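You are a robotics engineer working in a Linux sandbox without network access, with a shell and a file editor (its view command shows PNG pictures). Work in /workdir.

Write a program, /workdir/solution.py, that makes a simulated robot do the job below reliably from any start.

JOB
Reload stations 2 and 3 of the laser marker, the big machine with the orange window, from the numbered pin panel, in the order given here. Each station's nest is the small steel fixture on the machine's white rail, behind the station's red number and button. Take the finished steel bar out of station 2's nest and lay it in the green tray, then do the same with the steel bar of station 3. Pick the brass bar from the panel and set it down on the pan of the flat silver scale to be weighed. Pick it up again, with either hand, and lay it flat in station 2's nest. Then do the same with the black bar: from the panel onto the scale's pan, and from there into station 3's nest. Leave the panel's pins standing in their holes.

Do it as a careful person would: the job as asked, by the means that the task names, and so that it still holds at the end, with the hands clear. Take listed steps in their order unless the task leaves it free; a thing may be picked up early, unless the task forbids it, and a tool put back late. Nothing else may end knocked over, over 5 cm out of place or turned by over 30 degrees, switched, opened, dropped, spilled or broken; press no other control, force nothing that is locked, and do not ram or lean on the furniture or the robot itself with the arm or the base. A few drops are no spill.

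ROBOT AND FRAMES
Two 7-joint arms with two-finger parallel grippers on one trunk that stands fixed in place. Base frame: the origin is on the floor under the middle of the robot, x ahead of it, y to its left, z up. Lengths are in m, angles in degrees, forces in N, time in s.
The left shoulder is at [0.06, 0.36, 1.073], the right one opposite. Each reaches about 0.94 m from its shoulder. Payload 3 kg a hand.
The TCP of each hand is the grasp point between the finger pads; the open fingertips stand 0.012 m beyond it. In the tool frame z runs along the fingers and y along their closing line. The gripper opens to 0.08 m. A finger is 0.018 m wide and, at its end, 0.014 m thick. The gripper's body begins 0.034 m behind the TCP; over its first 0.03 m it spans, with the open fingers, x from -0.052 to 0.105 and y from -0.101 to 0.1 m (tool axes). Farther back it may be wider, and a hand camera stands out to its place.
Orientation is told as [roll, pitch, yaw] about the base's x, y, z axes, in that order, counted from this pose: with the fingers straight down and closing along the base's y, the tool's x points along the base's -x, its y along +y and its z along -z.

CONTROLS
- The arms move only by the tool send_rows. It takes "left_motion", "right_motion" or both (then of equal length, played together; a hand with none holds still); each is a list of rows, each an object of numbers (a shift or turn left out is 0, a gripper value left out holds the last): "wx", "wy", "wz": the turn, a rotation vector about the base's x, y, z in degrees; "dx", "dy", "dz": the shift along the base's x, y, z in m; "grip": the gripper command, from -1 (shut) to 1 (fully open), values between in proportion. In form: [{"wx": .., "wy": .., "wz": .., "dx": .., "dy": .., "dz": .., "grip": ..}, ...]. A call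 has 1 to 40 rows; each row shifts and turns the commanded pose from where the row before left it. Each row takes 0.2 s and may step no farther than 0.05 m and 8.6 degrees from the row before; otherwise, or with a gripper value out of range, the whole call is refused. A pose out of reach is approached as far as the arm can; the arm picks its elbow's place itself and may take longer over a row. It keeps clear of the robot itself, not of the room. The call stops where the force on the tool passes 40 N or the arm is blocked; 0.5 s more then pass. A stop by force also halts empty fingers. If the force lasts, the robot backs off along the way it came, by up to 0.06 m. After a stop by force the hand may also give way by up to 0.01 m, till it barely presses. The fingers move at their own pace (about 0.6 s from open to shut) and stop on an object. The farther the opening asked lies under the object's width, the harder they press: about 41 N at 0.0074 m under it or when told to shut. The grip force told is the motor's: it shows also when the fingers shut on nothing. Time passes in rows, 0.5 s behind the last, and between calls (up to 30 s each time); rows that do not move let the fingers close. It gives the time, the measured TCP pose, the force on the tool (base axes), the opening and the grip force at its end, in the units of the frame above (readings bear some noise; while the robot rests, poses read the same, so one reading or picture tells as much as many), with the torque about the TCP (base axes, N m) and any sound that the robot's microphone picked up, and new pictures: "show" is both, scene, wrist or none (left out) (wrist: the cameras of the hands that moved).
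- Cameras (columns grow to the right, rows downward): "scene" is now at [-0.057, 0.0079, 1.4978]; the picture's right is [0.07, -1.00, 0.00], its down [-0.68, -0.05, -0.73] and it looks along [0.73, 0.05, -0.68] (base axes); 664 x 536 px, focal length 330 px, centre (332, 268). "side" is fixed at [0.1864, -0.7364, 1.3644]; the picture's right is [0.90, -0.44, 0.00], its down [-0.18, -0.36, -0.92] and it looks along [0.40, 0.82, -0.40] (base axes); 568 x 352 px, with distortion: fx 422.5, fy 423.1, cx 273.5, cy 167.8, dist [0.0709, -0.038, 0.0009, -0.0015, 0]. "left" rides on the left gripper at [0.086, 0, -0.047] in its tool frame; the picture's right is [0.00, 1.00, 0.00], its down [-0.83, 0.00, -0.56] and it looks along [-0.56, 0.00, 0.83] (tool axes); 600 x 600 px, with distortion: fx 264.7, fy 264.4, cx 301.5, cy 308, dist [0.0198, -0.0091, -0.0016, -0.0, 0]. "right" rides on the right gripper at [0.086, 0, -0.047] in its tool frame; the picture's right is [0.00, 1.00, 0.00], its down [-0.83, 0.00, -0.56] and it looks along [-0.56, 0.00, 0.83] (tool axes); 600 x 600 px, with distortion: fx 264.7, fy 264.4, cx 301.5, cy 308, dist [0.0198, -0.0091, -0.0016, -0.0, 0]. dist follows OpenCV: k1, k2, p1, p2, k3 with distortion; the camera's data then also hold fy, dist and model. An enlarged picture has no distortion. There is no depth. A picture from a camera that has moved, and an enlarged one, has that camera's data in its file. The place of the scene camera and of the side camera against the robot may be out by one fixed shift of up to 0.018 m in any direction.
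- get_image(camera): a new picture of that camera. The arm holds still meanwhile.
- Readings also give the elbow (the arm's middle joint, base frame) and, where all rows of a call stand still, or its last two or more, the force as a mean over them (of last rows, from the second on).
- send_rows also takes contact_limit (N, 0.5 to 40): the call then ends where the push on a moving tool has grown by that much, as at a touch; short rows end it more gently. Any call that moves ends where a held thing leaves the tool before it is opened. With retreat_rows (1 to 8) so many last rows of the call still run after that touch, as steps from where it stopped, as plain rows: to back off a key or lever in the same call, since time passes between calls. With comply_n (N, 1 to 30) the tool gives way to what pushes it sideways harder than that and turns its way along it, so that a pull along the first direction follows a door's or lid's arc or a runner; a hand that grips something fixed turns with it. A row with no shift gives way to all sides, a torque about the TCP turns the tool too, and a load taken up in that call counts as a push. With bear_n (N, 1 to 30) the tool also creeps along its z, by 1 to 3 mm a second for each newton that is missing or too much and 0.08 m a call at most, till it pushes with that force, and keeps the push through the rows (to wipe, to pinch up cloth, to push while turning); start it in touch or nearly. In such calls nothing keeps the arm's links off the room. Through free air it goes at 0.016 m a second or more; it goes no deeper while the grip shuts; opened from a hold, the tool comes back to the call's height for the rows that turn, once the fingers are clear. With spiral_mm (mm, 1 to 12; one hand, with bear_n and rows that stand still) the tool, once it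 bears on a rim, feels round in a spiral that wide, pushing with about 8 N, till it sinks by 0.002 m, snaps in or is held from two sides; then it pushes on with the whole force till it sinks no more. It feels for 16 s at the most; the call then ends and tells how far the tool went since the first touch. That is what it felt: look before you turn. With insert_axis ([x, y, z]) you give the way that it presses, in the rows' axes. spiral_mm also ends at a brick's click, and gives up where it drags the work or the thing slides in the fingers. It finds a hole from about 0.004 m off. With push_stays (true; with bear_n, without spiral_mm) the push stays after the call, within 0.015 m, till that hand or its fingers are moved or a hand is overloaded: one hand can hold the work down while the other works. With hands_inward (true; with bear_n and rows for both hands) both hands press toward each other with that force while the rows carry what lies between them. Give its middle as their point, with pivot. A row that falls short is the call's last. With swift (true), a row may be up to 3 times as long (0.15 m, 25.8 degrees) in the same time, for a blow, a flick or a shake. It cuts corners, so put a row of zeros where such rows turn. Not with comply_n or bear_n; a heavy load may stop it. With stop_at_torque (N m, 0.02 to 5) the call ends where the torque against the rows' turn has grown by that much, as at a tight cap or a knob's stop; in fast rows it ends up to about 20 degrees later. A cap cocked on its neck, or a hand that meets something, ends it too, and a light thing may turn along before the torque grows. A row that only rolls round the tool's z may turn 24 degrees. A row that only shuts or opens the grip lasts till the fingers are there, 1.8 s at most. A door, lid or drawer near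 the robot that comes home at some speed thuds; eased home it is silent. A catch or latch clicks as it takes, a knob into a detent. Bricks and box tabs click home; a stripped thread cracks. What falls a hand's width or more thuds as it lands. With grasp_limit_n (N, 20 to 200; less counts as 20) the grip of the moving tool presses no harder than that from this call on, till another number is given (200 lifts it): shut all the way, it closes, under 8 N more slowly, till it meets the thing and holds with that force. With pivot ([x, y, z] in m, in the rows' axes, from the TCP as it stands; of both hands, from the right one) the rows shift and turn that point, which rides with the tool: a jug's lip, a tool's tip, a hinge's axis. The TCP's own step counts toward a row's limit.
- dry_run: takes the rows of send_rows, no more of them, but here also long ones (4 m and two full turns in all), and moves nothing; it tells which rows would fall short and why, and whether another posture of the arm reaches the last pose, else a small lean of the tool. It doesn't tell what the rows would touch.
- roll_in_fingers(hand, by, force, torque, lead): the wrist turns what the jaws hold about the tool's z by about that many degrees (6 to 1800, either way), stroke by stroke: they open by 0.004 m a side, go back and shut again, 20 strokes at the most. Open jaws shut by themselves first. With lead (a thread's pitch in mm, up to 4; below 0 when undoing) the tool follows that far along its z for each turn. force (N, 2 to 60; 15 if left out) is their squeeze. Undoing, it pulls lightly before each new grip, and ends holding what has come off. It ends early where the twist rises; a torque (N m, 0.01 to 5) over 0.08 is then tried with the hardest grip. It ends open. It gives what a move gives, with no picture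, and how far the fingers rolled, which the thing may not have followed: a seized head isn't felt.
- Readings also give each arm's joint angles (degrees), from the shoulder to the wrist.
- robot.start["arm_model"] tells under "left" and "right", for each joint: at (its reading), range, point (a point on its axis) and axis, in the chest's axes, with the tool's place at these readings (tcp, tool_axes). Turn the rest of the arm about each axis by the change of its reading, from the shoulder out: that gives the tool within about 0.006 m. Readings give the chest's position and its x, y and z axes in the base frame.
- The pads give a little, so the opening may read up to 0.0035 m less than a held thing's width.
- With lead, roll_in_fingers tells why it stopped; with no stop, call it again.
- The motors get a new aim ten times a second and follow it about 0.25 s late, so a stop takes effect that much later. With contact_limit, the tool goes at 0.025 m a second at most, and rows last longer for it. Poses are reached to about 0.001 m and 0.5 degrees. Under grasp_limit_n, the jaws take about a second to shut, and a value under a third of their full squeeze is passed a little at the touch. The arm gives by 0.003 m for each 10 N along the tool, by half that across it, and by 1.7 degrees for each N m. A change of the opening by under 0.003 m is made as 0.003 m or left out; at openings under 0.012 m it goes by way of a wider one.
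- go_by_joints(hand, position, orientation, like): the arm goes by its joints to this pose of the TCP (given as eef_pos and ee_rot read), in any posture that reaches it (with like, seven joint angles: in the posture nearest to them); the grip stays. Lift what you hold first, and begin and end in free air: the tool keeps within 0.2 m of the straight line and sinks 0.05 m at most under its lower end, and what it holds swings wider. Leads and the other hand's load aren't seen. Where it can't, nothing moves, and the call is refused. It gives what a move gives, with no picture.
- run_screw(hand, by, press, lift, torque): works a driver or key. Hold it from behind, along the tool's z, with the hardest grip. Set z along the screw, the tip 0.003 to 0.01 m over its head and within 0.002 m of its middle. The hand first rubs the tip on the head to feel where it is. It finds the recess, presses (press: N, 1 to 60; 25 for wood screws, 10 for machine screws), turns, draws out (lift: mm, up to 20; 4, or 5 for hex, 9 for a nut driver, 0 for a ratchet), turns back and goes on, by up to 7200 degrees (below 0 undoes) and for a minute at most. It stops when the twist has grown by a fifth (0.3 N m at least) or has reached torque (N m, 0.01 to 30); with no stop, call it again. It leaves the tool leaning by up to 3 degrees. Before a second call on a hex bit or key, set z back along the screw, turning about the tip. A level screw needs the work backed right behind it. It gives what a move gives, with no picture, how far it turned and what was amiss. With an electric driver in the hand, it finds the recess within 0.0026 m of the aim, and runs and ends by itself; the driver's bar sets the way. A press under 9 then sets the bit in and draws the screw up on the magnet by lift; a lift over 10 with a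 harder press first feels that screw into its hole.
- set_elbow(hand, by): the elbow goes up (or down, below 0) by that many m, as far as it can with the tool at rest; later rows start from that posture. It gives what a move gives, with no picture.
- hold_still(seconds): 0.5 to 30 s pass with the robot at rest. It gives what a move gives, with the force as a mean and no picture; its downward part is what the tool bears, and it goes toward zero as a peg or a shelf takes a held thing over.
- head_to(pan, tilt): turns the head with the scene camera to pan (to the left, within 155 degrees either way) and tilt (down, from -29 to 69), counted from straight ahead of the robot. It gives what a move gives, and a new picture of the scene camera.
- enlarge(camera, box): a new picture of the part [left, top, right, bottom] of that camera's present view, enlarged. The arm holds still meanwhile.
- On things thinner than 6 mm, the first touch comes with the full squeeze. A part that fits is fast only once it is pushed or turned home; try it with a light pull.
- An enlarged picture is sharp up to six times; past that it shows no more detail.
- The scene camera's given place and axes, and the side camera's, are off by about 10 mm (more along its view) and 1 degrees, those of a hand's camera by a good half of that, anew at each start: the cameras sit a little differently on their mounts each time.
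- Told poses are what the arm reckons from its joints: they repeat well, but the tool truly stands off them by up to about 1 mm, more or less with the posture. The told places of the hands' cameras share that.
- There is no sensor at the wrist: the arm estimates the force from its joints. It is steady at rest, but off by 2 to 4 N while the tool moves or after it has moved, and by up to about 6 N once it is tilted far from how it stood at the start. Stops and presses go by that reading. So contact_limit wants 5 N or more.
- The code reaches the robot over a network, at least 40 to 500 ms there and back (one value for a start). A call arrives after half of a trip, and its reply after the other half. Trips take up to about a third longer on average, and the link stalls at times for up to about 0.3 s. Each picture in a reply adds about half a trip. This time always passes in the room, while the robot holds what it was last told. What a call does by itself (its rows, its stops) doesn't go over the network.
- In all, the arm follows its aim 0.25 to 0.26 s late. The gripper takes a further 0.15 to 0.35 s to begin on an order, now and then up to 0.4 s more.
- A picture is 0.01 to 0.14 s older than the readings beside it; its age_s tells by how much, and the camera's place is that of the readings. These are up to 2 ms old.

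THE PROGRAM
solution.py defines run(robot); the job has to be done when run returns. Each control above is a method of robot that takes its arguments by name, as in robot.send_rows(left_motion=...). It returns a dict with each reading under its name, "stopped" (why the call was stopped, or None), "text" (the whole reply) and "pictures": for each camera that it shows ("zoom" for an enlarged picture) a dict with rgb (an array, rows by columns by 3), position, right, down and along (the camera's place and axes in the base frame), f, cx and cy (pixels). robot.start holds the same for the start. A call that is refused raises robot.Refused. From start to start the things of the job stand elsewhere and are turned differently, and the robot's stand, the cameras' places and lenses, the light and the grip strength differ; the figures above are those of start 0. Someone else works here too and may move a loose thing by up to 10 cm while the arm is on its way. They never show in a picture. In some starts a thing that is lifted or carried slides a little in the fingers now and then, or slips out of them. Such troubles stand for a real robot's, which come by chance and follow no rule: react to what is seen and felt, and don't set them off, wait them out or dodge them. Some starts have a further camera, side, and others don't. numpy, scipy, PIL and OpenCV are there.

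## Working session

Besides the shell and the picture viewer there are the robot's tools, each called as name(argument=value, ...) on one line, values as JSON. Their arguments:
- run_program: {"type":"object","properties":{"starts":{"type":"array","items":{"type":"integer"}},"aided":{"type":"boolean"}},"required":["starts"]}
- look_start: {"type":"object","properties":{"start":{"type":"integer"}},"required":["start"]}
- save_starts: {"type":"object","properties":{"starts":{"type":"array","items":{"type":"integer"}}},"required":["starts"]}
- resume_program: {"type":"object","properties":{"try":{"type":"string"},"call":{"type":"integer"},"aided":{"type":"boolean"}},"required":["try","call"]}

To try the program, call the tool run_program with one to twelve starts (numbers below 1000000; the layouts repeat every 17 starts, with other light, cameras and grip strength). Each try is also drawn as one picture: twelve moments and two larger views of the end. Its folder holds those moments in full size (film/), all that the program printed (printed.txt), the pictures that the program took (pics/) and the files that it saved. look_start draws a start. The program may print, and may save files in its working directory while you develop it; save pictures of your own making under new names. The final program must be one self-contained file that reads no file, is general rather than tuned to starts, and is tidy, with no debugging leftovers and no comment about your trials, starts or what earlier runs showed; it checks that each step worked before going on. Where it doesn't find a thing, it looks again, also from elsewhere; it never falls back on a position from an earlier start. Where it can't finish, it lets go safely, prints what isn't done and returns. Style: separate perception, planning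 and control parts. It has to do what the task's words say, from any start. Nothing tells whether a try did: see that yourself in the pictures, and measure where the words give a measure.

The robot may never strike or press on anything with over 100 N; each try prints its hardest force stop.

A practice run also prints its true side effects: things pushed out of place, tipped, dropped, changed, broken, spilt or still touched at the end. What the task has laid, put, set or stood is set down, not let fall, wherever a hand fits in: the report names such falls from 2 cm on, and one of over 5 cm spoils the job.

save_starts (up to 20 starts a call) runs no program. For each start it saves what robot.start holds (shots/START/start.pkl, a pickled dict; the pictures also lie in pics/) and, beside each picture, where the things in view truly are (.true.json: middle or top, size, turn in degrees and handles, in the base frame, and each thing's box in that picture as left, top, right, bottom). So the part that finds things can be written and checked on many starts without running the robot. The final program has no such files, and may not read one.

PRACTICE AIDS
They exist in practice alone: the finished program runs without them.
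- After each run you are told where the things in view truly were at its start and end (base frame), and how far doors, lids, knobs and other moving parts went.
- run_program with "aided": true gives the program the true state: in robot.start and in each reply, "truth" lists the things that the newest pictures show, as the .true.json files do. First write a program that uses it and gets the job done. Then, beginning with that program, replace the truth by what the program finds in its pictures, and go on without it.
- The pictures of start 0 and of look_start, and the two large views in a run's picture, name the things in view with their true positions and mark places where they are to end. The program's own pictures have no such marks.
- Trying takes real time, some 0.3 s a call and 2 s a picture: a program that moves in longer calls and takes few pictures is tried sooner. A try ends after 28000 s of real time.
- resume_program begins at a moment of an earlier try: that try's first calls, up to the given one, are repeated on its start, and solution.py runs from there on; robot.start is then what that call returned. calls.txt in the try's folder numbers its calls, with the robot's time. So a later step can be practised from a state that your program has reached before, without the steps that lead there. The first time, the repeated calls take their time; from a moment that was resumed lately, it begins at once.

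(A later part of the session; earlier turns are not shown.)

```bash
cd /workdir; cat src/a_head.py src/b_shapes.py src/c_view.py
```

```text
"""Reload stations 2 and 3 of the laser marker.

The finished steel bars go from the nests into the green tray. The brass bar
and the black bar go from the pin panel over the scale into the nests.

The file has these parts: geometry, the shapes of the things, perception,
planning, control and the job itself. Lengths are in m, angles in degrees, and
a pose is a 4 x 4 matrix in the base frame unless said otherwise.
"""
from dataclasses import dataclass
from functools import cached_property, partial
from itertools import islice

import cv2
import numpy as np
from scipy.spatial import cKDTree
from scipy.spatial.transform import Rotation

# ----------------------------------------------------------------------------
# Geometry
# ----------------------------------------------------------------------------

MM = 0.001
UP = np.array([0.0, 0.0, 1.0])
FINGERS_DOWN = np.diag([-1.0, 1.0, -1.0])


def make_pose(position=(0, 0, 0), axes=np.eye(3)):
    pose = np.eye(4)
    pose[:3, :3], pose[:3, 3] = axes, position
    return pose


def turn(x=0.0, y=0.0, z=0.0):
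    """The rotation by these angles about x, y and z, in that order."""
    return Rotation.from_euler("xyz", [x, y, z], degrees=True).as_matrix()


def place_of(pose):
    return pose[:3, 3]


def height_of(pose):
    return float(pose[2, 3])


def heading_of(pose):
    """The direction of the pose's x axis, seen from above."""
    return float(np.degrees(np.arctan2(pose[1, 0], pose[0, 0])))


def inverse(pose):
    return make_pose(-pose[:3, :3].T @ pose[:3, 3], pose[:3, :3].T)


def transform(pose, points):
    return np.asarray(points) @ pose[:3, :3].T + pose[:3, 3]


def shifted(pose, shift):
    return make_pose(place_of(pose) + shift, pose[:3, :3])


def at_height(pose, height):
    return shifted(pose, (height - height_of(pose)) * UP)


def unit(vectors):
    return vectors / (np.linalg.norm(vectors, axis=-1, keepdims=True) + 1e-12)


def distance(a, b):
    return float(np.linalg.norm(np.subtract(a, b)))


def angle_between(a, b):
    """The angle of the rotation from one pose to another."""
    return float(np.degrees(Rotation.from_matrix(a[:3, :3] @ b[:3, :3].T).magnitude()))


def spaced(limit, step):
    """Values from -limit to limit, with zero among them."""
    count = round(limit / step)
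    return np.arange(-count, count + 1) * step


class Outline:
    """Points along the edges of a thing, in its own frame.

    Each point has its edge's direction and the normals of the two faces that
    meet there. An edge shows when one of these faces is turned to the camera.
    """

    def __init__(self, points, tangents, faces=None):
        self.points = np.asarray(points, float)
        self.tangents = unit(np.broadcast_to(tangents, self.points.shape).astype(float))
        faces = np.zeros((2, 3)) if faces is None else faces
        self.faces = np.broadcast_to(faces, (len(self.points), 2, 3))

    def __add__(self, other):
        return Outline(np.vstack([self.points, other.points]),
                       np.vstack([self.tangents, other.tangents]),
                       np.vstack([self.faces, other.faces]))

    def moved(self, pose):
        axes = pose[:3, :3].T
        return Outline(transform(pose, self.points), self.tangents @ axes, self.faces @ axes)

    def part(self, keep):
        return Outline(self.points[keep], self.tangents[keep], self.faces[keep])

    def facing(self, eye):
        """For each point, how many of its two faces are turned to the eye."""
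        return (np.einsum("nfk,nk->nf", self.faces, eye - self.points) >= 0).sum(axis=1)


def joined(outlines):
    first, *others = outlines
    return sum(others, first)


def line(start, end, step, faces=None):
    """A straight edge, given in mm."""
    start, end = np.array(start, float), np.array(end, float)
    count = max(2, round(distance(start, end) / step))
    shares = (np.arange(count)[:, None] + 0.5) / count
    return Outline((start + shares * (end - start)) * MM, end - start, faces)


def arc(centre, radius, step, first=0, last=360):
    """A level circle or a part of it, given in mm."""
    count = max(3, round(np.radians(last - first) * radius / step))
    angles = np.radians(first + (last - first) * (np.arange(count) + 0.5) / count)
    cos, sin, zero = np.cos(angles), np.sin(angles), np.zeros(count)
    return Outline((centre + radius * np.c_[cos, sin, zero]) * MM, np.c_[-sin, cos, zero])


def rectangle(centre, length, width, step, radius=0):
    """A level rectangle, given in mm, with corners of this radius."""
    parts = []
    for side, (a, b) in enumerate(2 * [(length / 2, width / 2), (width / 2, length / 2)]):
        edge = line((a, radius - b, 0), (a, b - radius, 0), step)
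        if radius:
            edge += arc(np.array([a - radius, b - radius, 0]), radius, step, 0, 90)
        parts.append(edge.moved(make_pose(np.multiply(centre, MM), turn(z=90 * side))))
    return joined(parts)


def box(size, step):
    """The twelve edges of a box about the origin, given in mm."""
    axes, parts = np.eye(3), []
    for along in range(3):
        for a in (axes[along - 1], -axes[along - 1]):
            for b in (axes[along - 2], -axes[along - 2]):
                ends = [(a + b + sign * axes[along]) * size / 2 for sign in (-1, 1)]
                parts.append(line(*ends, step[along], np.array([a, b])))
    return joined(parts)


# ----------------------------------------------------------------------------
# The shapes of the things (mm)
# ----------------------------------------------------------------------------

# Edges of the finger on the tool's +y side, with y counted from its pad's face.
FINGER_EDGES = [
    ((8.83, 9.45, 11.26), (9.02, 9.40, -3.84)),
    ((6.65, 1.25, 12.05), (7.65, 13.15, 11.46)),
    ((8.74, 14.30, 10.44), (8.95, 14.37, -3.86)),
    ((7.38, 8.01, -5.30), (-7.62, 8.00, -5.27)),
    ((-8.64, 0.99, -4.73), (-8.73, 7.49, -4.85)),
    ((-8.95, 8.33, -5.84), (-10.02, 15.49, -18.24)),
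    ((9.05, 15.64, -5.26), (10.54, 24.06, -20.12)),
    ((9.09, 8.02, -5.36), (10.37, 16.89, -20.79)),
    ((10.39, 12.99, -22.17), (10.31, 15.99, -22.14)),
]
# Blocks that cover this finger: two levels (half width, y from, y to, z) each.
FINGER_BLOCKS = [
    ((9.5, -0.3, 15, 12.5), (9.5, -0.3, 15, -5.5)),
    ((10, 7, 17, -4), (12, 14, 27, -21)),
    ((12, 9, 27, -21), (14, 9, 40, -34)),
]
PALM = [(x, y, z) for x, z in ((8, -33), (-52, -33), (-52, -70)) for y in (-130, 130)]


def finger_outline(opening):
    half = np.array([0, opening / MM / 2, 0])
    return joined(line((start + half) * mirror, (end + half) * mirror, 0.5)
                  for mirror in ([1, 1, 1], [1, -1, 1]) for start, end in FINGER_EDGES)


def hand_blocks(opening):
    """Corners of blocks that cover what the hand camera sees of its own hand."""
    blocks = [[(x, side * (y + opening / MM / 2), z)
               for half, *ys, z in levels for x in (-half, half) for y in ys]
              for levels in FINGER_BLOCKS for side in (1, -1)]
    return [np.array(block) * MM for block in blocks + [PALM]]


# A bar's frame lies in its middle, with x along it.
BAR_SIZE = np.array([70.0, 13.0, 6.0])
HALF_HEIGHT = BAR_SIZE[2] * MM / 2
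BAR = box(BAR_SIZE - 0.3, step=(1.2, 0.4, 0.8))  # its edges are slightly rounded
BAR_ON_EDGE = BAR.moved(make_pose(axes=turn(x=90)))

# A nest's frame is that of a bar seated in it, with y toward the station's number.
SEAT = dict(length=76, width=15.8)
NEST_CONTROLS = [((-12, 80, 0), 24), ((0, -50, 0), 15), ((0, -70, 0), 15)]  # start button and jaws: place, radius
GUIDE_SCREWS = [np.array([x, y, 1.8]) for x in (-25, 25) for y in (-15, 15)]
NEST_SCREWS = joined(arc(centre, 1.25, 0.25) for centre in GUIDE_SCREWS)
NEST = joined([arc(centre, 1.25, 0.5) + arc(centre - 0.7 * UP, 2.5, 1) for centre in GUIDE_SCREWS]
              + [rectangle((x, y, 0.8), 17, 12.5, 2) for x in (-25, 25) for y in (-13.75, 13.75)]
              + [rectangle((x, 0, 2), 3.4, 12.6, 1) for x in (-38.3, 38.3)])

# The scale's frame lies on the middle of its pan, with y toward the display.
PAN = dict(length=140, width=140)
TARE_BUTTON, TARE_RADIUS = np.array([-55.5, 104.5, 1.5]), 8.7
TARE = arc(TARE_BUTTON, TARE_RADIUS, 1)
SCALE = rectangle((0, 18.3, 0), 168, 218.5, 4, radius=18) + rectangle((0, 104.5, 0), 60, 24, 2) + TARE

# The tray's frame lies on the middle of its floor, with x across it.
TRAY_FLOOR = dict(length=92, width=182)
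TRAY = box(np.array([99.5, 189.5, 11.0]), step=(3, 3, 20)).moved(make_pose(1.5 * MM * UP))


@dataclass
class Row:
    """A row of red number discs, each beside the place of a bar."""
    diameter: float
    pitch: tuple    # from one bar's place to that of the next number
    offset: tuple   # from a bar's place to its disc


RAIL = Row(27.0, (-250.0, 0, 0), (40.4, 72.5, -37.5))
PANEL = Row(25.6, (0, 71.3, 0), (-59.5, 0, -3.0))

# The digits 1 to 5 as printed on the discs. A cell is 0.09 of the disc's radius.
DIGITS = """
..........  ..........  ..........  ..........  ..........
.....##...  ...####...  ...####...  ....####..  ..######..
...####...  ..######..  ..######..  ...#####..  .#######..
..#####...  .########.  .########.  ...#####..  .######...
..#####...  .###..###.  .###..###.  ..##.###..  .###......
....###...  .###..###.  ......###.  ..##.###..  .######...
....###...  .....####.  ....####..  ..##.###..  .#######..
....###...  .....###..  ....###...  .###.###..  .###.####.
....###...  ....####..  ....####..  .##..###..  ......###.
....###...  ...####...  ......###.  .##..###..  ......###.
....###...  ...###....  .###..###.  .########.  .###..###.
....###...  ..###.....  .###..###.  .########.  .###..###.
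....###...  .#######..  .########.  .########.  .########.
....###...  .########.  ..######..  .....###..  ..######..
....###...  .########.  ...####...  .....###..  ...####...
..........  ..........  ..........  ..........  ..........
"""


# ----------------------------------------------------------------------------
# Perception: pictures and the fitting of outlines
# ----------------------------------------------------------------------------

def edge_tensor(image, blur):
    """The colour gradient as a complex picture: squared strength, doubled angle."""
    smooth = cv2.GaussianBlur(image.astype(np.float32), (0, 0), blur)
    across = cv2.Sobel(smooth, cv2.CV_32F, 1, 0, scale=0.125)
    down = cv2.Sobel(smooth, cv2.CV_32F, 0, 1, scale=0.125)
    return np.atleast_3d((across + 1j * down) ** 2).mean(axis=2)


def sample(image, pixels):
    pixels = pixels.astype(np.float32)
    return cv2.remap(image, pixels[..., 0], pixels[..., 1], cv2.INTER_LINEAR,
                     borderMode=cv2.BORDER_REPLICATE)


def camera_pose(picture):
    axes = np.stack([picture["right"], picture["down"], picture["along"]], axis=1)
    return make_pose(picture["position"], Rotation.from_matrix(axes).as_matrix())


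def colour_cast(picture):
    """A hand camera's gain for each colour, from the hand's grey body at the foot of its picture."""
    rgb = np.asarray(picture["rgb"], float)
    grey = np.median(rgb[-len(rgb) // 15:], axis=(0, 1)) + 1
    return grey / grey[1]


def without_cast(picture, cast):
    rgb = np.asarray(picture["rgb"])
    neutral = rgb / cast
    neutral = np.where(rgb > 252, neutral.max(axis=2, keepdims=True), neutral)
    return dict(picture, rgb=np.clip(neutral.round(), 0, 255))


class View:
    """A picture without distortion, its camera's pose and what the hand hides."""

    def __init__(self, picture, pose):
        self.rgb = np.asarray(picture["rgb"], np.uint8)
        self.pose = pose
        self.focal = picture["f"]
        self.centre = np.array([picture["cx"], picture["cy"]]) - 0.5
        self.size = np.array(self.rgb.shape[1::-1])
        self.hidden = np.zeros(self.rgb.shape[:2], np.uint8)

    def project(self, points):
        local = (points - place_of(self.pose)) @ self.pose[:3, :3]
        return self.centre + self.focal * local[..., :2] / np.maximum(local[..., 2:], 1e-3)

    def ray(self, pixel):
        return unit(self.pose[:3, :3] @ np.append((pixel - self.centre) / self.focal, 1))

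    def on_level(self, pixel, height):
        origin, ray = place_of(self.pose), self.ray(pixel)
        return origin + ray * (height - origin[2]) / min(ray[2], -1e-3)

    def pixel_size(self, point):
        """The length that one pixel spans at this point."""
        return max((point - place_of(self.pose)) @ self.pose[:3, 2], 0.02) / self.focal

    def hide(self, corners):
        hull = cv2.convexHull(np.clip(self.project(corners), -9999, 9999).astype(np.int32))
        cv2.fillConvexPoly(self.hidden, hull, 1)

    def shows(self, pixels):
        inside = ((pixels > 3) & (pixels < self.size - 4)).all(axis=-1)
        columns, rows = np.moveaxis(np.clip(pixels, 0, self.size - 1).astype(int), -1, 0)
        return inside & (self.hidden[rows, columns] == 0)

    def colours(self, points):
        """The colours at those of the points that show."""
        pixels = self.project(points)
        return sample(self.rgb, pixels[None])[0][self.shows(pixels)].astype(float)

    @cached_property
    def edges(self):
        """Places and normals of the edge points, to a fraction of a pixel."""
        tensor = edge_tensor(self.rgb, 1.0)
        strength = np.sqrt(np.abs(tensor))
        angle = np.angle(tensor) / 2
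        normals = np.dstack([np.cos(angle), np.sin(angle)])
        grid = np.dstack(np.meshgrid(np.arange(self.size[0]), np.arange(self.size[1])))
        before, behind = sample(strength, grid - normals), sample(strength, grid + normals)
        noise = np.percentile(strength, 25)
        keep = (strength >= before) & (strength > behind) & (strength > max(1.0, 5 * noise))
        before, peak, behind = before[keep], strength[keep], behind[keep]
        offset = 0.5 * (behind - before) / (2 * peak - before - behind + 1e-6)
        return grid[keep] + offset[:, None] * normals[keep], normals[keep]

    @cached_property
    def edge_tree(self):
        return cKDTree(self.edge_keys(*self.edges))

    @staticmethod
    def edge_keys(pixels, normals):
        x, y = normals.T
        return np.c_[pixels, 6 * (x * x - y * y), 12 * x * y]

    def faces(self, outline):
        return outline.facing(place_of(self.pose)) > 0

    def trace(self, outline):
        """The outline in the picture: pixels and normals."""
        pixels = self.project(outline.points)
        along = unit(self.project(outline.points + 1e-4 * outline.tangents) - pixels)
        return pixels, np.c_[-along[:, 1], along[:, 0]]

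    def match(self, outline):
        """For the outline's points that show: index, normal and the way to the nearest like edge."""
        pixels, normals = self.trace(outline)
        index = np.flatnonzero(self.faces(outline) & self.shows(pixels))
        pixels, normals = pixels[index], normals[index]
        places, edge_normals = self.edges
        if not len(places):
            return index, normals, np.full(len(index), 99.0)
        nearest = self.edge_tree.query(self.edge_keys(pixels, normals))[1]
        gap = places[nearest] - pixels
        alike = np.abs((edge_normals[nearest] * normals).sum(axis=1)) > 0.92
        across = (gap * normals).sum(axis=1)
        beside = np.abs(gap[:, 0] * normals[:, 1] - gap[:, 1] * normals[:, 0]) < 2 + np.abs(across)
        return index, normals, np.where(alike & beside, across, 99.0)


class MaskView(View):
    """A view of one colour alone, in which a thing shows only by its silhouette."""

    def __init__(self, view, mask):
        vars(self).update({name: vars(view)[name] for name in ("pose", "focal", "centre", "size", "hidden")})
        self.rgb = 255 * mask[..., None].astype(np.uint8)

    def faces(self, outline):
        return outline.facing(place_of(self.pose)) == 1


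@dataclass
class Fit:
    """A pose and the share of the outline in sight that lies on edges of the pictures."""
    pose: np.ndarray
    support: float
    seen: int


ANY_WAY = np.ones(6, bool)
LEVEL = np.array([1, 1, 1, 0, 0, 1], bool)
IN_PLANE = np.array([1, 1, 0, 0, 0, 1], bool)


def stepped(pose, step):
    """The pose after a shift and a turn in its own frame."""
    return pose @ make_pose(step[:3], Rotation.from_rotvec(step[3:]).as_matrix())


def fit_outline(pairs, pose, free=LEVEL, reach=4.0):
    """Moves the pose until the outline of each (view, outline) pair lies on the view's edges."""
    damping = np.diag(np.array([4e5, 4e5, 4e5, 400, 400, 400])[free])
    for tolerance in [*np.geomspace(reach, 0.8, 9), 0.7, 0.7, 0.7]:
        normal_matrix, right_side = damping.copy(), np.zeros(free.sum())
        for view, outline in pairs:
            index, normals, gaps = view.match(outline.moved(pose))
            points = outline.points[index]
            pixels = view.project(transform(pose, points))
            slopes = np.stack([
                ((view.project(transform(stepped(pose, 1e-5 * way), points)) - pixels) * normals).sum(axis=1)
                for way in np.eye(6)[free]], axis=1) / 1e-5
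            weights = np.clip(1 - (gaps / (2.5 * tolerance)) ** 2, 0, 1) ** 2
            normal_matrix += slopes.T @ (weights[:, None] * slopes)
            right_side += slopes.T @ (weights * gaps)
        step = np.zeros(6)
        step[free] = np.linalg.solve(normal_matrix, right_side)
        pose = stepped(pose, step)
    return rate_outline(pairs, pose)


def rate_outline(pairs, pose):
    misses = np.concatenate([view.match(outline.moved(pose))[2]
                             / max(1.2, 0.25 * MM / view.pixel_size(place_of(pose)))
                             for view, outline in pairs])
    return Fit(pose, float(np.exp(-0.5 * misses ** 4).sum() / max(len(misses), 1)), len(misses))


def edge_map(view, plane, pixels, normals, half, cell):
    """Lays edge points of a view on the plane's grid: complex, with doubled angles."""
    def on_plane(pixels):
        camera = inverse(plane) @ view.pose
        rays = np.c_[(pixels - view.centre) / view.focal, np.ones(len(pixels))] @ camera[:3, :3].T
        reach = -camera[2, 3] / rays[:, 2]
        return (camera[:2, 3] + rays[:, :2] * np.where(reach > 0, reach, 1e3)[:, None]) @ [1, 1j]

    places = on_plane(pixels)
    ways = on_plane(pixels + 0.1 * np.c_[-normals[:, 1], normals[:, 0]]) - places
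    cells = np.round(np.c_[places.imag, places.real] / cell).astype(int) + half
    inside = ((cells >= 0) & (cells <= 2 * half)).all(axis=1)
    grid = np.zeros((2 * half + 1, 2 * half + 1), np.complex64)
    lengths = np.minimum(10 * np.abs(ways) / cell, 1)
    np.add.at(grid, tuple(cells[inside].T), (lengths * np.exp(2j * np.angle(ways)))[inside])
    return np.dstack([grid.real, grid.imag]) / np.maximum(np.abs(grid), 1)[..., None]


def search_outline(view, outline, guess, radius, cell, headings=(0,), heights=(0,), count=6):
    """The poses that best suit the view's edges, within a radius in the xy plane of the guess."""
    extent = int(1.3 * np.linalg.norm(outline.points, axis=1).max() / cell) + 2
    spread = int(radius / cell)
    pixels, normals = view.edges
    keep = view.shows(pixels)
    found = []
    for height in heights:
        plane = guess @ make_pose((0, 0, height))
        edges = edge_map(view, plane, pixels[keep], normals[keep], spread + extent, cell)
        edges = cv2.GaussianBlur(edges, (0, 0), 0.9)
        edges /= np.maximum(np.linalg.norm(edges, axis=2, keepdims=True), 0.35)  # many edges count as one
        for heading in headings:
            placed = outline.moved(plane @ make_pose(axes=turn(z=heading)))
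            placed = placed.part(view.faces(placed))
            shape = edge_map(view, plane, *view.trace(placed), extent, cell)
            shape /= np.linalg.norm(shape, axis=2, keepdims=True) + 1e-6
            mean = shape.sum(axis=(0, 1)) / np.square(shape).sum()
            shape *= 1 - shape @ mean[:, None]  # the rarer direction, as of a bar's ends, counts for more
            scores = cv2.matchTemplate(edges, shape, cv2.TM_CCORR) / np.linalg.norm(shape, axis=2).sum()
            rows, columns = np.nonzero(scores == cv2.dilate(scores, np.ones((3, 3))))
            for best in np.argsort(-scores[rows, columns])[:count]:
                shift = (np.array([columns[best], rows[best], spread]) - spread) * cell
                found.append((scores[rows[best], columns[best]], plane @ make_pose(shift, turn(z=heading))))
    found.sort(key=lambda entry: -entry[0])
    return [pose for _, pose in found[:count]]


def best_fit(pairs, poses, free=LEVEL, reach=4.0):
    return max((fit_outline(pairs, pose, free, reach) for pose in poses), key=lambda fit: fit.support)
```

```bash
cd /workdir; cat src/d_find.py src/e_plan.py
```

```text
# ----------------------------------------------------------------------------
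# Perception: the things
# ----------------------------------------------------------------------------

def find_camera_mount(shots, told_mount):
    """The hand camera's pose in the tool frame, from (picture, opening) shots of the fingers."""
    pairs = [(View(picture, told_mount), finger_outline(opening)) for picture, opening in shots]
    plane = make_pose(axes=told_mount[:3, :3])
    view, fingers = pairs[-1]
    poses = search_outline(view, fingers.moved(inverse(plane)), plane, 20 * MM, 0.8 * MM,
                           heights=spaced(27 * MM, 3 * MM))
    poses = [fit_outline(pairs[-1:], pose @ inverse(plane), ANY_WAY, 6).pose for pose in poses]
    fit = best_fit(pairs, poses, ANY_WAY)
    return inverse(fit.pose) @ told_mount if fit.support > 0.7 else None


def hand_view(picture, tool, mount, opening):
    view = View(picture, tool @ mount)
    for block in hand_blocks(opening):
        view.hide(transform(tool, block))
    return view


@dataclass
class Disc:
    """A red number disc: its number, the ray to it and the angle that it spans."""
    number: int
    origin: np.ndarray
    ray: np.ndarray
    span: float

    def place(self, row):
        return self.origin + self.ray * row.diameter * MM / self.span


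def redness(rgb):
    rgb = cv2.GaussianBlur(rgb.astype(np.float32), (0, 0), 0.7)
    return rgb[..., 0] - rgb[..., 1:].mean(axis=2)


def oval_blobs(mask):
    """Contour, centre and axes of those blobs of a mask that are nearly ellipses."""
    for contour in cv2.findContours(mask.astype(np.uint8), cv2.RETR_EXTERNAL, cv2.CHAIN_APPROX_NONE)[0]:
        if len(contour) >= 16:
            centre, axes, _ = cv2.fitEllipse(contour)
            if min(axes) > 0.35 * max(axes) and 0.8 < cv2.contourArea(contour) / (np.pi / 4 * np.prod(axes)) < 1.1:
                yield contour[:, 0].astype(float), np.array(centre), axes


def find_red_spots(view):
    """Pixels at which a number disc may lie."""
    red, spots = redness(view.rgb), []
    for level in (90, 60, 35, 22):
        mask = cv2.morphologyEx((red > level).astype(np.uint8), cv2.MORPH_CLOSE, np.ones((3, 3)))
        for _, centre, axes in oval_blobs(mask):
            depth = RAIL.diameter * MM * view.focal / max(axes)
            if 0.15 < depth < 0.7 and view.shows(centre) and all(distance(centre, s) > 6 for s in spots):
                spots.append(centre)
    return spots


def read_digit(paleness_at):
    """The digit on a disc, or None. The function gives the paleness at points of the unit circle."""
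    def standard(values):
        return unit(values - values.mean(axis=-1, keepdims=True))

    cells = np.array([[list(digit) for digit in text.split()] for text in DIGITS.strip().split("\n")]) == "#"
    shapes = standard(np.array([cv2.GaussianBlur(cells[:, k].astype(float), (0, 0), 0.5).ravel() for k in range(5)]))
    grid = 0.09 * np.dstack(np.meshgrid(np.arange(10) - 4.5, np.arange(16) - 7.5)).reshape(-1, 2)
    turned = np.array([grid @ turn(z=angle)[:2, :2] for angle in range(0, 360, 4)])
    likeness = (standard(paleness_at(turned)) @ shapes.T).max(axis=0)
    second, best = np.sort(likeness)[-2:]
    return int(likeness.argmax()) + 1 if best > 0.75 and best > second + 0.06 else None


def read_disc(view, pixel):
    """The number disc at this pixel of an enlarged view, or None."""
    red = redness(view.rgb)
    column, row = np.clip(pixel, 30, view.size - 31).astype(int)
    level = np.percentile(red[row - 30:row + 30, column - 30:column + 30], 80)
    for contour, centre, axes in oval_blobs(red > 0.5 * (level + max(np.median(red), 0))):
        if level < 20 or distance(centre, pixel) > 0.3 * min(axes):
            continue
        origin, ray = place_of(view.pose), view.ray(centre)
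        across = unit(np.cross(view.pose[:3, 1], ray))
        plane = np.array([across, np.cross(ray, across)])
        rays = np.array([view.ray(point) for point in contour])
        rim = rays @ plane.T / (rays @ ray)[:, None]
        middle, spans, angle = (np.array(part) for part in cv2.fitEllipse(rim.astype(np.float32) * 1000))
        middle, stretch = middle / 1000, turn(z=angle)[:2, :2] * spans / 2000
        if np.linalg.norm(np.linalg.solve(stretch, (rim - middle).T), axis=0).std() > 0.025:
            continue
        number = read_digit(lambda points: -sample(
            red, view.project(origin + ray + (points @ stretch.T + middle) @ plane)))
        if number:
            return Disc(number, origin, ray, spans.max() / 1000 + 1 / view.focal)
    return None


def find_row(discs, row):
    """The places of the bars along a row, as {number: pose}, and the numbers that were read."""
    numbers = np.array([disc.number for disc in discs])
    places = np.array([disc.place(row) for disc in discs])
    pitch, members = np.multiply(row.pitch, MM), []
    for a, b in zip(*np.nonzero(numbers[:, None] < numbers)):
        step = (places[b] - places[a]) / (numbers[b] - numbers[a])
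        level = abs(places[b, 2] - places[a, 2]) < 0.02
        if level and abs(np.linalg.norm(step) / np.linalg.norm(pitch) - 1) < 0.08:
            misses = np.linalg.norm(places[a] + np.outer(numbers - numbers[a], step) - places, axis=1)
            members = max(members, list(np.flatnonzero(misses < 0.02)), key=len)
    if not members:
        return {}, set()
    step, first = np.polyfit(numbers[members], places[members], 1)
    heading = np.degrees(np.arctan2(step[1], step[0]) - np.arctan2(pitch[1], pitch[0]))
    middle = numbers[members].mean()
    frame = make_pose(first + middle * step, turn(z=heading)) @ make_pose(np.multiply(row.offset, -MM))
    return ({number: frame @ make_pose((number - middle) * pitch) for number in range(1, 6)},
            set(numbers[members].tolist()))


def find_nest(view, guess, radius):
    """The nest's pose near a guess, from its outline and at last from its four screws, or None."""
    poses = [guess]
    if radius > 2 * MM:
        poses = search_outline(view, NEST, guess, radius, MM, (-3, 0, 3), spaced(radius, 3 * MM))
    rough = best_fit([(view, NEST)], poses, LEVEL, 5)
    fit = fit_outline([(view, NEST_SCREWS)], rough.pose, LEVEL, 3)
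    all_four = fit.seen > 0.85 * len(NEST_SCREWS.points)
    return fit.pose if all_four and rough.support > 0.45 and fit.support > 0.7 else None


def grid_points(centre, length, width, count=9):
    """Points all over a level rectangle that is given in mm."""
    shares = np.linspace(-0.5, 0.5, count)
    return np.array([np.add(centre, (a * length, b * width, 0)) for a in shares for b in shares]) * MM


def greenness(rgb):
    rgb = np.asarray(rgb, float)
    return (rgb[..., 1] - np.maximum(rgb[..., 0], rgb[..., 2])) / (rgb[..., 1] + 20)


def well_seen(fit, outline, share, support):
    return fit.seen > share * len(outline.points) and fit.support > support


def find_tray(view, level, leeway):
    """The green tray's pose, with its floor within the leeway of this level, or None."""
    count, labels, stats, centres = cv2.connectedComponentsWithStats((greenness(view.rgb) > 0.14).astype(np.uint8))
    if count < 2:
        return None
    largest = 1 + stats[1:, cv2.CC_STAT_AREA].argmax()
    green, guess = MaskView(view, labels == largest), make_pose(view.on_level(centres[largest], level))
    poses = search_outline(green, TRAY, guess, 0.06 + leeway, 3 * MM, range(0, 180, 3), spaced(leeway, 0.012))
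    fit = best_fit([(green, TRAY)], poses, LEVEL if leeway else IN_PLANE)
    floor = view.colours(transform(fit.pose, grid_points((0, 0, 0), **TRAY_FLOOR)))
    return fit.pose if well_seen(fit, TRAY, 0.3, 0.6) and np.mean(greenness(floor) > 0.1) > 0.6 else None


def find_scale(view, guess, radius, leeway, swing=180):
    """The scale's pose within a radius, a leeway in height and a swing in heading, or None."""
    poses = search_outline(view, SCALE, guess, radius, 4 * MM, spaced(swing, 4), spaced(leeway, 0.015))
    fit = best_fit([(view, SCALE)], poses, LEVEL if leeway else IN_PLANE)
    tilted = fit_outline([(view, SCALE)], fit.pose, ANY_WAY)
    button = rate_outline([(view, TARE)], tilted.pose)
    is_scale = well_seen(tilted, SCALE, 0.6, 0.65) and button.support > 0.3 and tilted.pose[2, 2] > 0.995
    return fit.pose if is_scale else None


def looks_like(view, pose, metal):
    """Whether the top of a bar at this pose is plain, and has the colour of that metal."""
    points = np.array([[(x, y, 3) for x in spaced(31, 0.5)] for y in (-3, 0, 3)]) * MM
    pixels = view.project(transform(pose, points))
    colours, shown = sample(view.rgb, pixels).astype(float), view.shows(pixels)
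    grey = np.where(shown, colours.mean(axis=2), np.nan)
    bends = 2 * grey[:, 4:-4] - grey[:, 8:] - grey[:, :-8]
    if np.isfinite(bends).mean() < 0.3 or np.nanmean(bends ** 2) > 17 ** 2:
        return False
    red, green, blue = np.median(colours[shown], axis=0)
    yellow = (min(red, green) - blue) / (green + 20) > 0.15
    if metal == "brass":
        return yellow or min(red, green) > 245  # glare washes its colour out
    return not yellow and greenness([red, green, blue]) < 0.14 and (metal == "steel" or green < 130)


def find_bar(view, metal, guess, radius, leeway=0.0, swing=90, shape=BAR, others=()):
    """The fit of a bar of this metal near a guess, but not at the other bars' places, or None."""
    def fits_in(pose):
        return (abs(place_of(inverse(guess) @ pose)[2]) < leeway + 2 * MM and looks_like(view, pose, metal)
                and all(distance(place_of(pose), place) > 12 * MM for place in others))

    cell = max(0.8 * MM, 1.5 * view.pixel_size(place_of(guess)), radius / 100)
    poses = search_outline(view, shape, guess, radius, cell, spaced(swing, 3), spaced(leeway, 2 * cell), 150)
    fits = [fit_outline([(view, shape)], pose, LEVEL if leeway else IN_PLANE)
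            for pose in islice(filter(fits_in, poses), 8)]
    return max((fit for fit in fits if well_seen(fit, shape, 0.25, 0.5) and fits_in(fit.pose)),
               key=lambda fit: fit.support, default=None)


def find_held_bar(view, expected):
    """The pose of a bar between the pads, which may have slid from where it is expected, or None."""
    slides = [shifted(expected, -drop * MM * UP) for drop in range(0, 9, 2)]
    fits = [fit_outline([(view, BAR)], pose, LEVEL) for pose in slides]
    fits = [fit for fit in fits if well_seen(fit, BAR, 0.2, 0.5)]
    best = max(fits, key=lambda fit: fit.support - 15 * distance(place_of(fit.pose), place_of(expected)),
               default=None)
    return best and best.pose


# ----------------------------------------------------------------------------
# Planning
# ----------------------------------------------------------------------------

FINGER_GAP = 0.025      # the opening with which the fingers go down beside a bar
LOOK_HEIGHT = 0.10      # of the TCP over a thing, for a wide look
HOVER_HEIGHT = 0.035    # of the TCP over a thing, for a close look
CARRY_HEIGHT = 0.045    # of the TCP over the highest place on the way
GRIP_HEIGHT = 0.003     # of the TCP over a bar's middle, where there is room under the bar
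LEANS = (0, 4, 8, 12, 16)

# Where the hands wait, and from where they look over the work area: hand, TCP, heading.
REST = {"left": (0.46, 0.45, 1.14), "right": (0.52, -0.33, 1.12)}
SURVEY = [
    ("left", (0.58, 0.30, 1.18), 0),
    ("right", (0.64, -0.28, 1.18), 0),
    ("right", (0.48, 0.00, 1.18), 0),
    ("left", (0.50, 0.20, 1.18), 45),
    ("right", (0.58, -0.18, 1.20), 45),
    ("right", (0.50, -0.40, 1.18), -20),
    ("left", (0.56, 0.45, 1.18), -20),
    ("left", (0.60, 0.10, 1.20), 0),
    ("right", (0.45, -0.12, 1.16), 20),
]

# From where a hand looks at a thing, in turn: shifts along the hand's heading, to its left and up.
OUTLOOKS = np.array([(0, 0, 0), (0, 0.03, 0.03), (-0.03, 0, 0.06), (-0.04, 0.06, 0.10), (0, -0.02, 0.12)])

# Where in its frame a nest is aimed at, in turn, until the bar goes in.
NEST_AIMS = np.array([(0, 0, 0), (0, 0, 0), (0, 0.8, 0), (0, -0.8, 0), (1.3, 0, 0), (-1.3, 0, 0)]) * MM


def hand_pose(position, heading, lean=0.0):
    """Fingers down and closing across the heading, with their tips leaning toward it."""
    return make_pose(position, turn(y=-lean, z=heading) @ FINGERS_DOWN)


def nearest_heading(pose, heading):
    """Of a bar's two headings, the one that is nearer to this."""
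    return heading + (heading_of(pose) - heading + 90) % 180 - 90


def facing(pose, heading):
    """A level pose, turned round if that brings it nearer to this heading."""
    return make_pose(place_of(pose), turn(z=nearest_heading(pose, heading)))


def over(pose, height, heading, lean):
    """The hand at this height over a bar's pose, ready to close on it."""
    return hand_pose(place_of(pose) + height * UP, nearest_heading(pose, heading), lean)


def outlooks(tool):
    axes = turn(z=heading_of(tool) + 180)
    return [shifted(tool, axes @ shift) for shift in OUTLOOKS]


def tip_height(tool):
    """The height of the lowest corner of the fingertips."""
    return height_of(tool) + (np.array([(9, 0, 12), (-9, 0, 12)]) @ tool[2, :3]).min() * MM


def with_tips_at(tool, height):
    return shifted(tool, (height - tip_height(tool)) * UP)


def holding_at(spot, tool, load):
    """The pose of the hand that brings its load level onto a spot, with the least turn."""
    return facing(spot, heading_of(tool @ load)) @ inverse(load)


def grip_spot(bar, controls):
    """The spot of a bar, nearest to its middle, beside which the fingers miss each (place, radius)."""
    tips = np.array([(x, side * y, 0) for x in (-9, 0, 9) for y in (6, 13, 20, 27) for side in (-1, 1)]) * MM
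    for along in sorted(spaced(0.028, 0.004), key=abs):
        spot = bar @ make_pose((along, 0, 0))
        if all(np.linalg.norm((transform(spot, tips) - place)[:, :2], axis=1).min() > radius + 4 * MM
               for place, radius in controls):
            return spot
    return None


def lying_on(surface, y=0.0):
    """The pose of a bar that lies on a surface, along its x axis."""
    return surface @ make_pose((0, y, HALF_HEIGHT))


def lies_within(bar, surface, length, width):
    """Whether a bar lies flat on a surface, wholly inside this size in mm."""
    corners = transform(inverse(surface) @ bar, grid_points((0, 0, -3), *BAR_SIZE[:2], 2)) / MM
    return bool((np.abs(corners) < (length / 2, width / 2, 4.5)).all())
```

```bash
cd /workdir; cat src/f_control.py src/g_scout.py
```

```text
# ----------------------------------------------------------------------------
# Control
# ----------------------------------------------------------------------------

TOUCH_FORCE = 6     # N, at which a hand that feels its way stops
GUARD_FORCE = 12    # N, at which a hand stops that expects to meet nothing


class Trouble(Exception):
    """A step can't be done."""


class Mishap(Trouble):
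    """A step went wrong, and may be tried again."""


class Slipped(Mishap):
    """The bar has left the fingers at this pose."""

    def __init__(self, pose):
        super().__init__("the bar slipped out of the fingers")
        self.pose = pose


def rows_for(start, end, step=0.035):
    shift = place_of(end) - place_of(start)
    twist = Rotation.from_matrix(end[:3, :3] @ start[:3, :3].T).as_rotvec(degrees=True)
    count = max(1, int(np.ceil(max(np.linalg.norm(shift) / step, np.linalg.norm(twist) / 8))))
    return count * [dict(zip(("dx", "dy", "dz", "wx", "wy", "wz"), (np.r_[shift, twist] / count).tolist()))]


class Arm:
    """One arm with its gripper and its camera."""

    def __init__(self, robot, side):
        self.robot, self.side = robot, side
        self.read(robot.start)
        self.cast = colour_cast(robot.start["pictures"][side])
        self.aim = self.tool    # the commanded pose, from which rows are counted
        self.mount = None       # the camera's pose in the tool frame
        self.load = None        # the held bar's pose in the tool frame

    def read(self, reply):
        self.tool = make_pose(reply[f"{self.side}_eef_pos"], turn(*reply[f"{self.side}_ee_rot"]) @ FINGERS_DOWN)
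        self.opening = reply[f"{self.side}_opening"]

    def send(self, rows, **limits):
        """Plays the rows and tells whether they were stopped by a force."""
        stopped = None
        while rows and not stopped:
            reply = self.robot.send_rows(**{f"{self.side}_motion": rows[:40]}, **limits)
            self.read(reply)
            rows, stopped = rows[40:], reply["stopped"]
        if stopped:
            self.aim = self.tool
        if self.load is not None and (self.opening < 0.003 or "left the tool" in (stopped or "")):
            load, self.load = self.load, None
            raise Slipped(self.tool @ load)
        return bool(stopped)

    def move(self, pose, step=0.035, exact=False, **limits):
        """Goes straight to a pose. An exact move also makes up for the present lag of the arm."""
        for from_tool in (exact, True):
            rows = rows_for(self.tool if from_tool else self.aim, pose, step)
            self.aim = pose
            if self.send(rows, **limits):
                raise Mishap("the hand met something")
            if distance(place_of(self.tool), place_of(pose)) < 0.004 and angle_between(self.tool, pose) < 3:
                return
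        self.aim = self.tool
        raise Mishap("the hand can't reach its aim")

    def rise_to(self, height):
        if height_of(self.aim) < height - 0.5 * MM:
            self.move(at_height(self.aim, height), step=0.02)

    def travel(self, pose, height):
        """Goes to a pose by a way that runs level, no lower than this height, and gently down from there."""
        self.rise_to(height)
        level = at_height(pose, max(height, height_of(pose)))
        if distance(place_of(level), place_of(self.aim)) > 0.5 * MM or angle_between(level, self.aim) > 0.2:
            self.move(level)
        if height_of(pose) < height:
            self.move(pose, step=0.005, contact_limit=GUARD_FORCE)

    def come_down(self, pose, heights):
        """Goes down over a pose in stages, each of which mends the miss of the one before."""
        for height in heights:
            self.move(shifted(pose, height * UP), step=0.005, exact=True, contact_limit=GUARD_FORCE)

    def feel_to(self, pose):
        """Goes slowly toward a pose, and tells whether it met something on the way."""
        start, self.aim = self.aim, pose
        return self.send(rows_for(start, pose, MM), contact_limit=TOUCH_FORCE)

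    def feel_down_to(self, height):
        return self.feel_to(at_height(self.aim, height))

    def open_to(self, opening):
        self.load = None
        self.send([{"grip": opening / 0.04 - 1}])

    def can_reach(self, pose):
        reply = self.robot.dry_run(**{f"{self.side}_motion": rows_for(self.aim, pose)})
        return "fall short" not in reply["text"]

    def picture(self, box):
        reply = self.robot.enlarge(camera=self.side, box=[int(edge) for edge in box])
        return without_cast(reply["pictures"]["zoom"], self.cast)

    def look(self, point=None, span=0.0):
        """The hand camera's whole view, or its part that spans this much around a point."""
        camera = self.robot.start["pictures"][self.side]
        size = np.array(np.shape(camera["rgb"])[1::-1])
        box = [0, 0, *size]
        if point is not None:
            whole = View(camera, self.tool @ self.mount)
            half = np.clip(span / whole.pixel_size(point), size.min() / 6, size.min()) // 2
            centre = np.clip(whole.project(point), half, size - half).astype(int)
            box = [*(centre - half), *(centre + half)]
        return hand_view(self.picture(box), self.tool, self.mount, self.opening)

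    def calibrate(self):
        """Finds the camera's true place on the hand from the look of the fingers."""
        for swing in (30, -60, 30):
            shots = []
            for opening, box in ((0.08, (70, 140, 530, 600)), (FINGER_GAP, (150, 300, 450, 600))):
                self.open_to(opening)
                shots.append((self.picture(box), self.opening))
            self.mount = find_camera_mount(shots, inverse(self.tool) @ camera_pose(shots[-1][0]))
            if self.mount is not None:
                return
            self.move(make_pose(place_of(self.aim), turn(z=swing) @ self.aim[:3, :3]))
        raise Trouble(f"the {self.side} camera doesn't show the fingers")

    def rest(self):
        self.travel(hand_pose(REST[self.side], 0), REST[self.side][2] - 0.04)


# ----------------------------------------------------------------------------
# Looking around with the hand cameras
# ----------------------------------------------------------------------------

ROAM = 0.13     # how far from its last known place a loose thing is looked for


@dataclass(eq=False)
class Bar:
    """A bar and where it was last seen."""
    metal: str
    pose: np.ndarray
    shape: Outline = BAR
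    roam: float = ROAM
    station: int = None     # in whose nest it lies


class Scout:
    """Takes the cameras to where they see a thing, and keeps what they have found."""

    def __init__(self):
        self.nests, self.slots, self.bars = {}, {}, []
        self.tray = self.scale = None

    @property
    def heading(self):
        """The hands work along the rail, pointing away from the robot."""
        return nearest_heading(self.nests[2], 0)

    def safe_height(self, arm):
        """The left hand works between the panel and the scale, the right one on the machine's side."""
        return height_of(self.slots[1] if arm.side == "left" else self.nests[2]) + CARRY_HEIGHT

    def least_lean(self, arm, pose):
        """The least lean with which a hand can work at a pose."""
        beyond = shifted(pose, turn(z=self.heading) @ (0.03, -0.01, 0))
        return next((lean for lean in LEANS if arm.can_reach(over(beyond, LOOK_HEIGHT, self.heading, lean))),
                    LEANS[-1])

    def controls(self):
        """The place and the radius of each control that the fingers have to miss."""
        controls = [(nest, *control) for nest in self.nests.values() for control in NEST_CONTROLS]
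        return [(transform(pose, np.multiply(place, MM)), radius * MM)
                for pose, place, radius in controls + [(self.scale, TARE_BUTTON, TARE_RADIUS)]]

    def survey(self, arms):
        """Finds the rail and the panel by their numbers, and the tray and the scale."""
        discs = []
        for side, position, heading in SURVEY:
            arm = arms[side]
            arm.move(hand_pose(position, heading, -15))
            view = arm.look()
            discs += self.read_discs(arm, view)
            arm.rest()
            self.nests, stations_read = find_row(discs, RAIL)
            self.slots, _ = find_row(discs, PANEL)
            if discs:
                level = np.median([disc.place(RAIL)[2] for disc in discs]) - 0.03
                if self.tray is None:
                    self.tray = find_tray(view, level, 0.08)
                if self.scale is None:
                    self.scale = find_scale(view, make_pose(view.on_level(view.centre, level)), 0.3, 0.08)
            if not self.missing() and {2, 3} <= stations_read:
                return
        if self.missing():
            raise Trouble(f"{self.missing()[0]} is not in sight")

    def missing(self):
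        things = {"the rail": self.nests or None, "the panel": self.slots or None,
                  "the tray": self.tray, "the scale": self.scale}
        return [name for name, thing in things.items() if thing is None]

    @staticmethod
    def read_discs(arm, view):
        discs = []
        for spot in find_red_spots(view):
            point = place_of(view.pose) + 0.3 * view.ray(spot)
            close = arm.look(point)
            discs.append(read_disc(close, close.project(point)))
        return [disc for disc in discs if disc]

    def seek(self, arm, tool, find, name):
        """Looks from this pose of the hand, and then from others, until find gives something."""
        for outlook in outlooks(tool):
            if arm.can_reach(outlook):
                arm.travel(outlook, self.safe_height(arm))
                found = find()
                if found is not None:
                    return found
        raise Trouble(f"{name} is not in sight")

    def locate_nest(self, arm, tool, station, radius=0.003):
        guess = self.nests[station]
        self.nests[station] = self.seek(
            arm, tool, lambda: find_nest(arm.look(place_of(guess), 0.085 + 2 * radius), guess, radius),
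            f"the nest of station {station}")
        return self.nests[station]

    def locate_tray(self, arm, tool):
        tray = self.seek(arm, tool, lambda: find_tray(arm.look(), height_of(self.tray), 0.012), "the tray")
        self.tray = facing(tray, heading_of(self.tray))
        return self.tray

    def locate_scale(self, arm, tool):
        self.scale = self.seek(arm, tool, lambda: find_scale(arm.look(), self.scale, ROAM, 0.015, 40), "the scale")
        return self.scale

    def station_at(self, pose):
        """The station in whose nest a bar at this pose lies, or None."""
        return next((station for station, nest in self.nests.items()
                     if distance(place_of(pose), place_of(nest)) < 5 * MM
                     and abs(nearest_heading(inverse(nest) @ pose, 0)) < 6), None)

    def sightings(self, arm, bar):
        """What a bar may be, going by one wide view: first at its own level, then wherever it can have fallen."""
        view = arm.look()
        others = [place_of(other.pose) for other in self.bars if other is not bar]
        lowest, highest = height_of(self.tray) - 0.006, self.safe_height(arm) - CARRY_HEIGHT + 0.008
        searches = [(BAR, height_of(bar.pose), 0)] if height_of(bar.pose) < highest else []
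        searches += [(shape, (lowest + highest) / 2, (highest - lowest) / 2) for shape in (BAR, BAR_ON_EDGE)]
        for shape, level, leeway in searches:
            guess = make_pose(place_of(at_height(bar.pose, level)), turn(z=self.heading))
            fit = find_bar(view, bar.metal, guess, bar.roam, leeway, shape=shape, others=others)
            if fit and fit.support > 0.65:
                yield Bar(bar.metal, fit.pose, shape)

    def locate_bar(self, arm, bar, lean):
        """Finds a bar from above, and brings the hand down to a close look that confirms it."""
        def find():
            seen = next(self.sightings(arm, bar), None)
            if seen:
                arm.travel(over(seen.pose, HOVER_HEIGHT, self.heading, lean), self.safe_height(arm))
            return seen if seen and self.look_closely(arm, seen, 0.008, 0.004) else None

        tool = over(bar.pose, LOOK_HEIGHT, self.heading, lean)
        tool = at_height(tool, max(height_of(tool), self.safe_height(arm)))
        seen = self.seek(arm, tool, find, f"the {bar.metal} bar")
        bar.pose, bar.shape, bar.station = seen.pose, seen.shape, self.station_at(seen.pose)

    @staticmethod
    def look_closely(arm, bar, radius, leeway):
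        """Whether a bar is seen near its pose, which is then brought up to date."""
        view = arm.look(place_of(bar.pose), 0.08 + 2 * radius)
        fit = find_bar(view, bar.metal, bar.pose, radius, leeway, swing=9, shape=bar.shape)
        if fit:
            bar.pose = fit.pose
        return bool(fit)

    @staticmethod
    def look_at_load(arm):
        expected = arm.tool @ arm.load
        held = find_held_bar(arm.look(place_of(expected), 0.065), expected)
        if held is not None:
            arm.load = inverse(arm.tool) @ held
```

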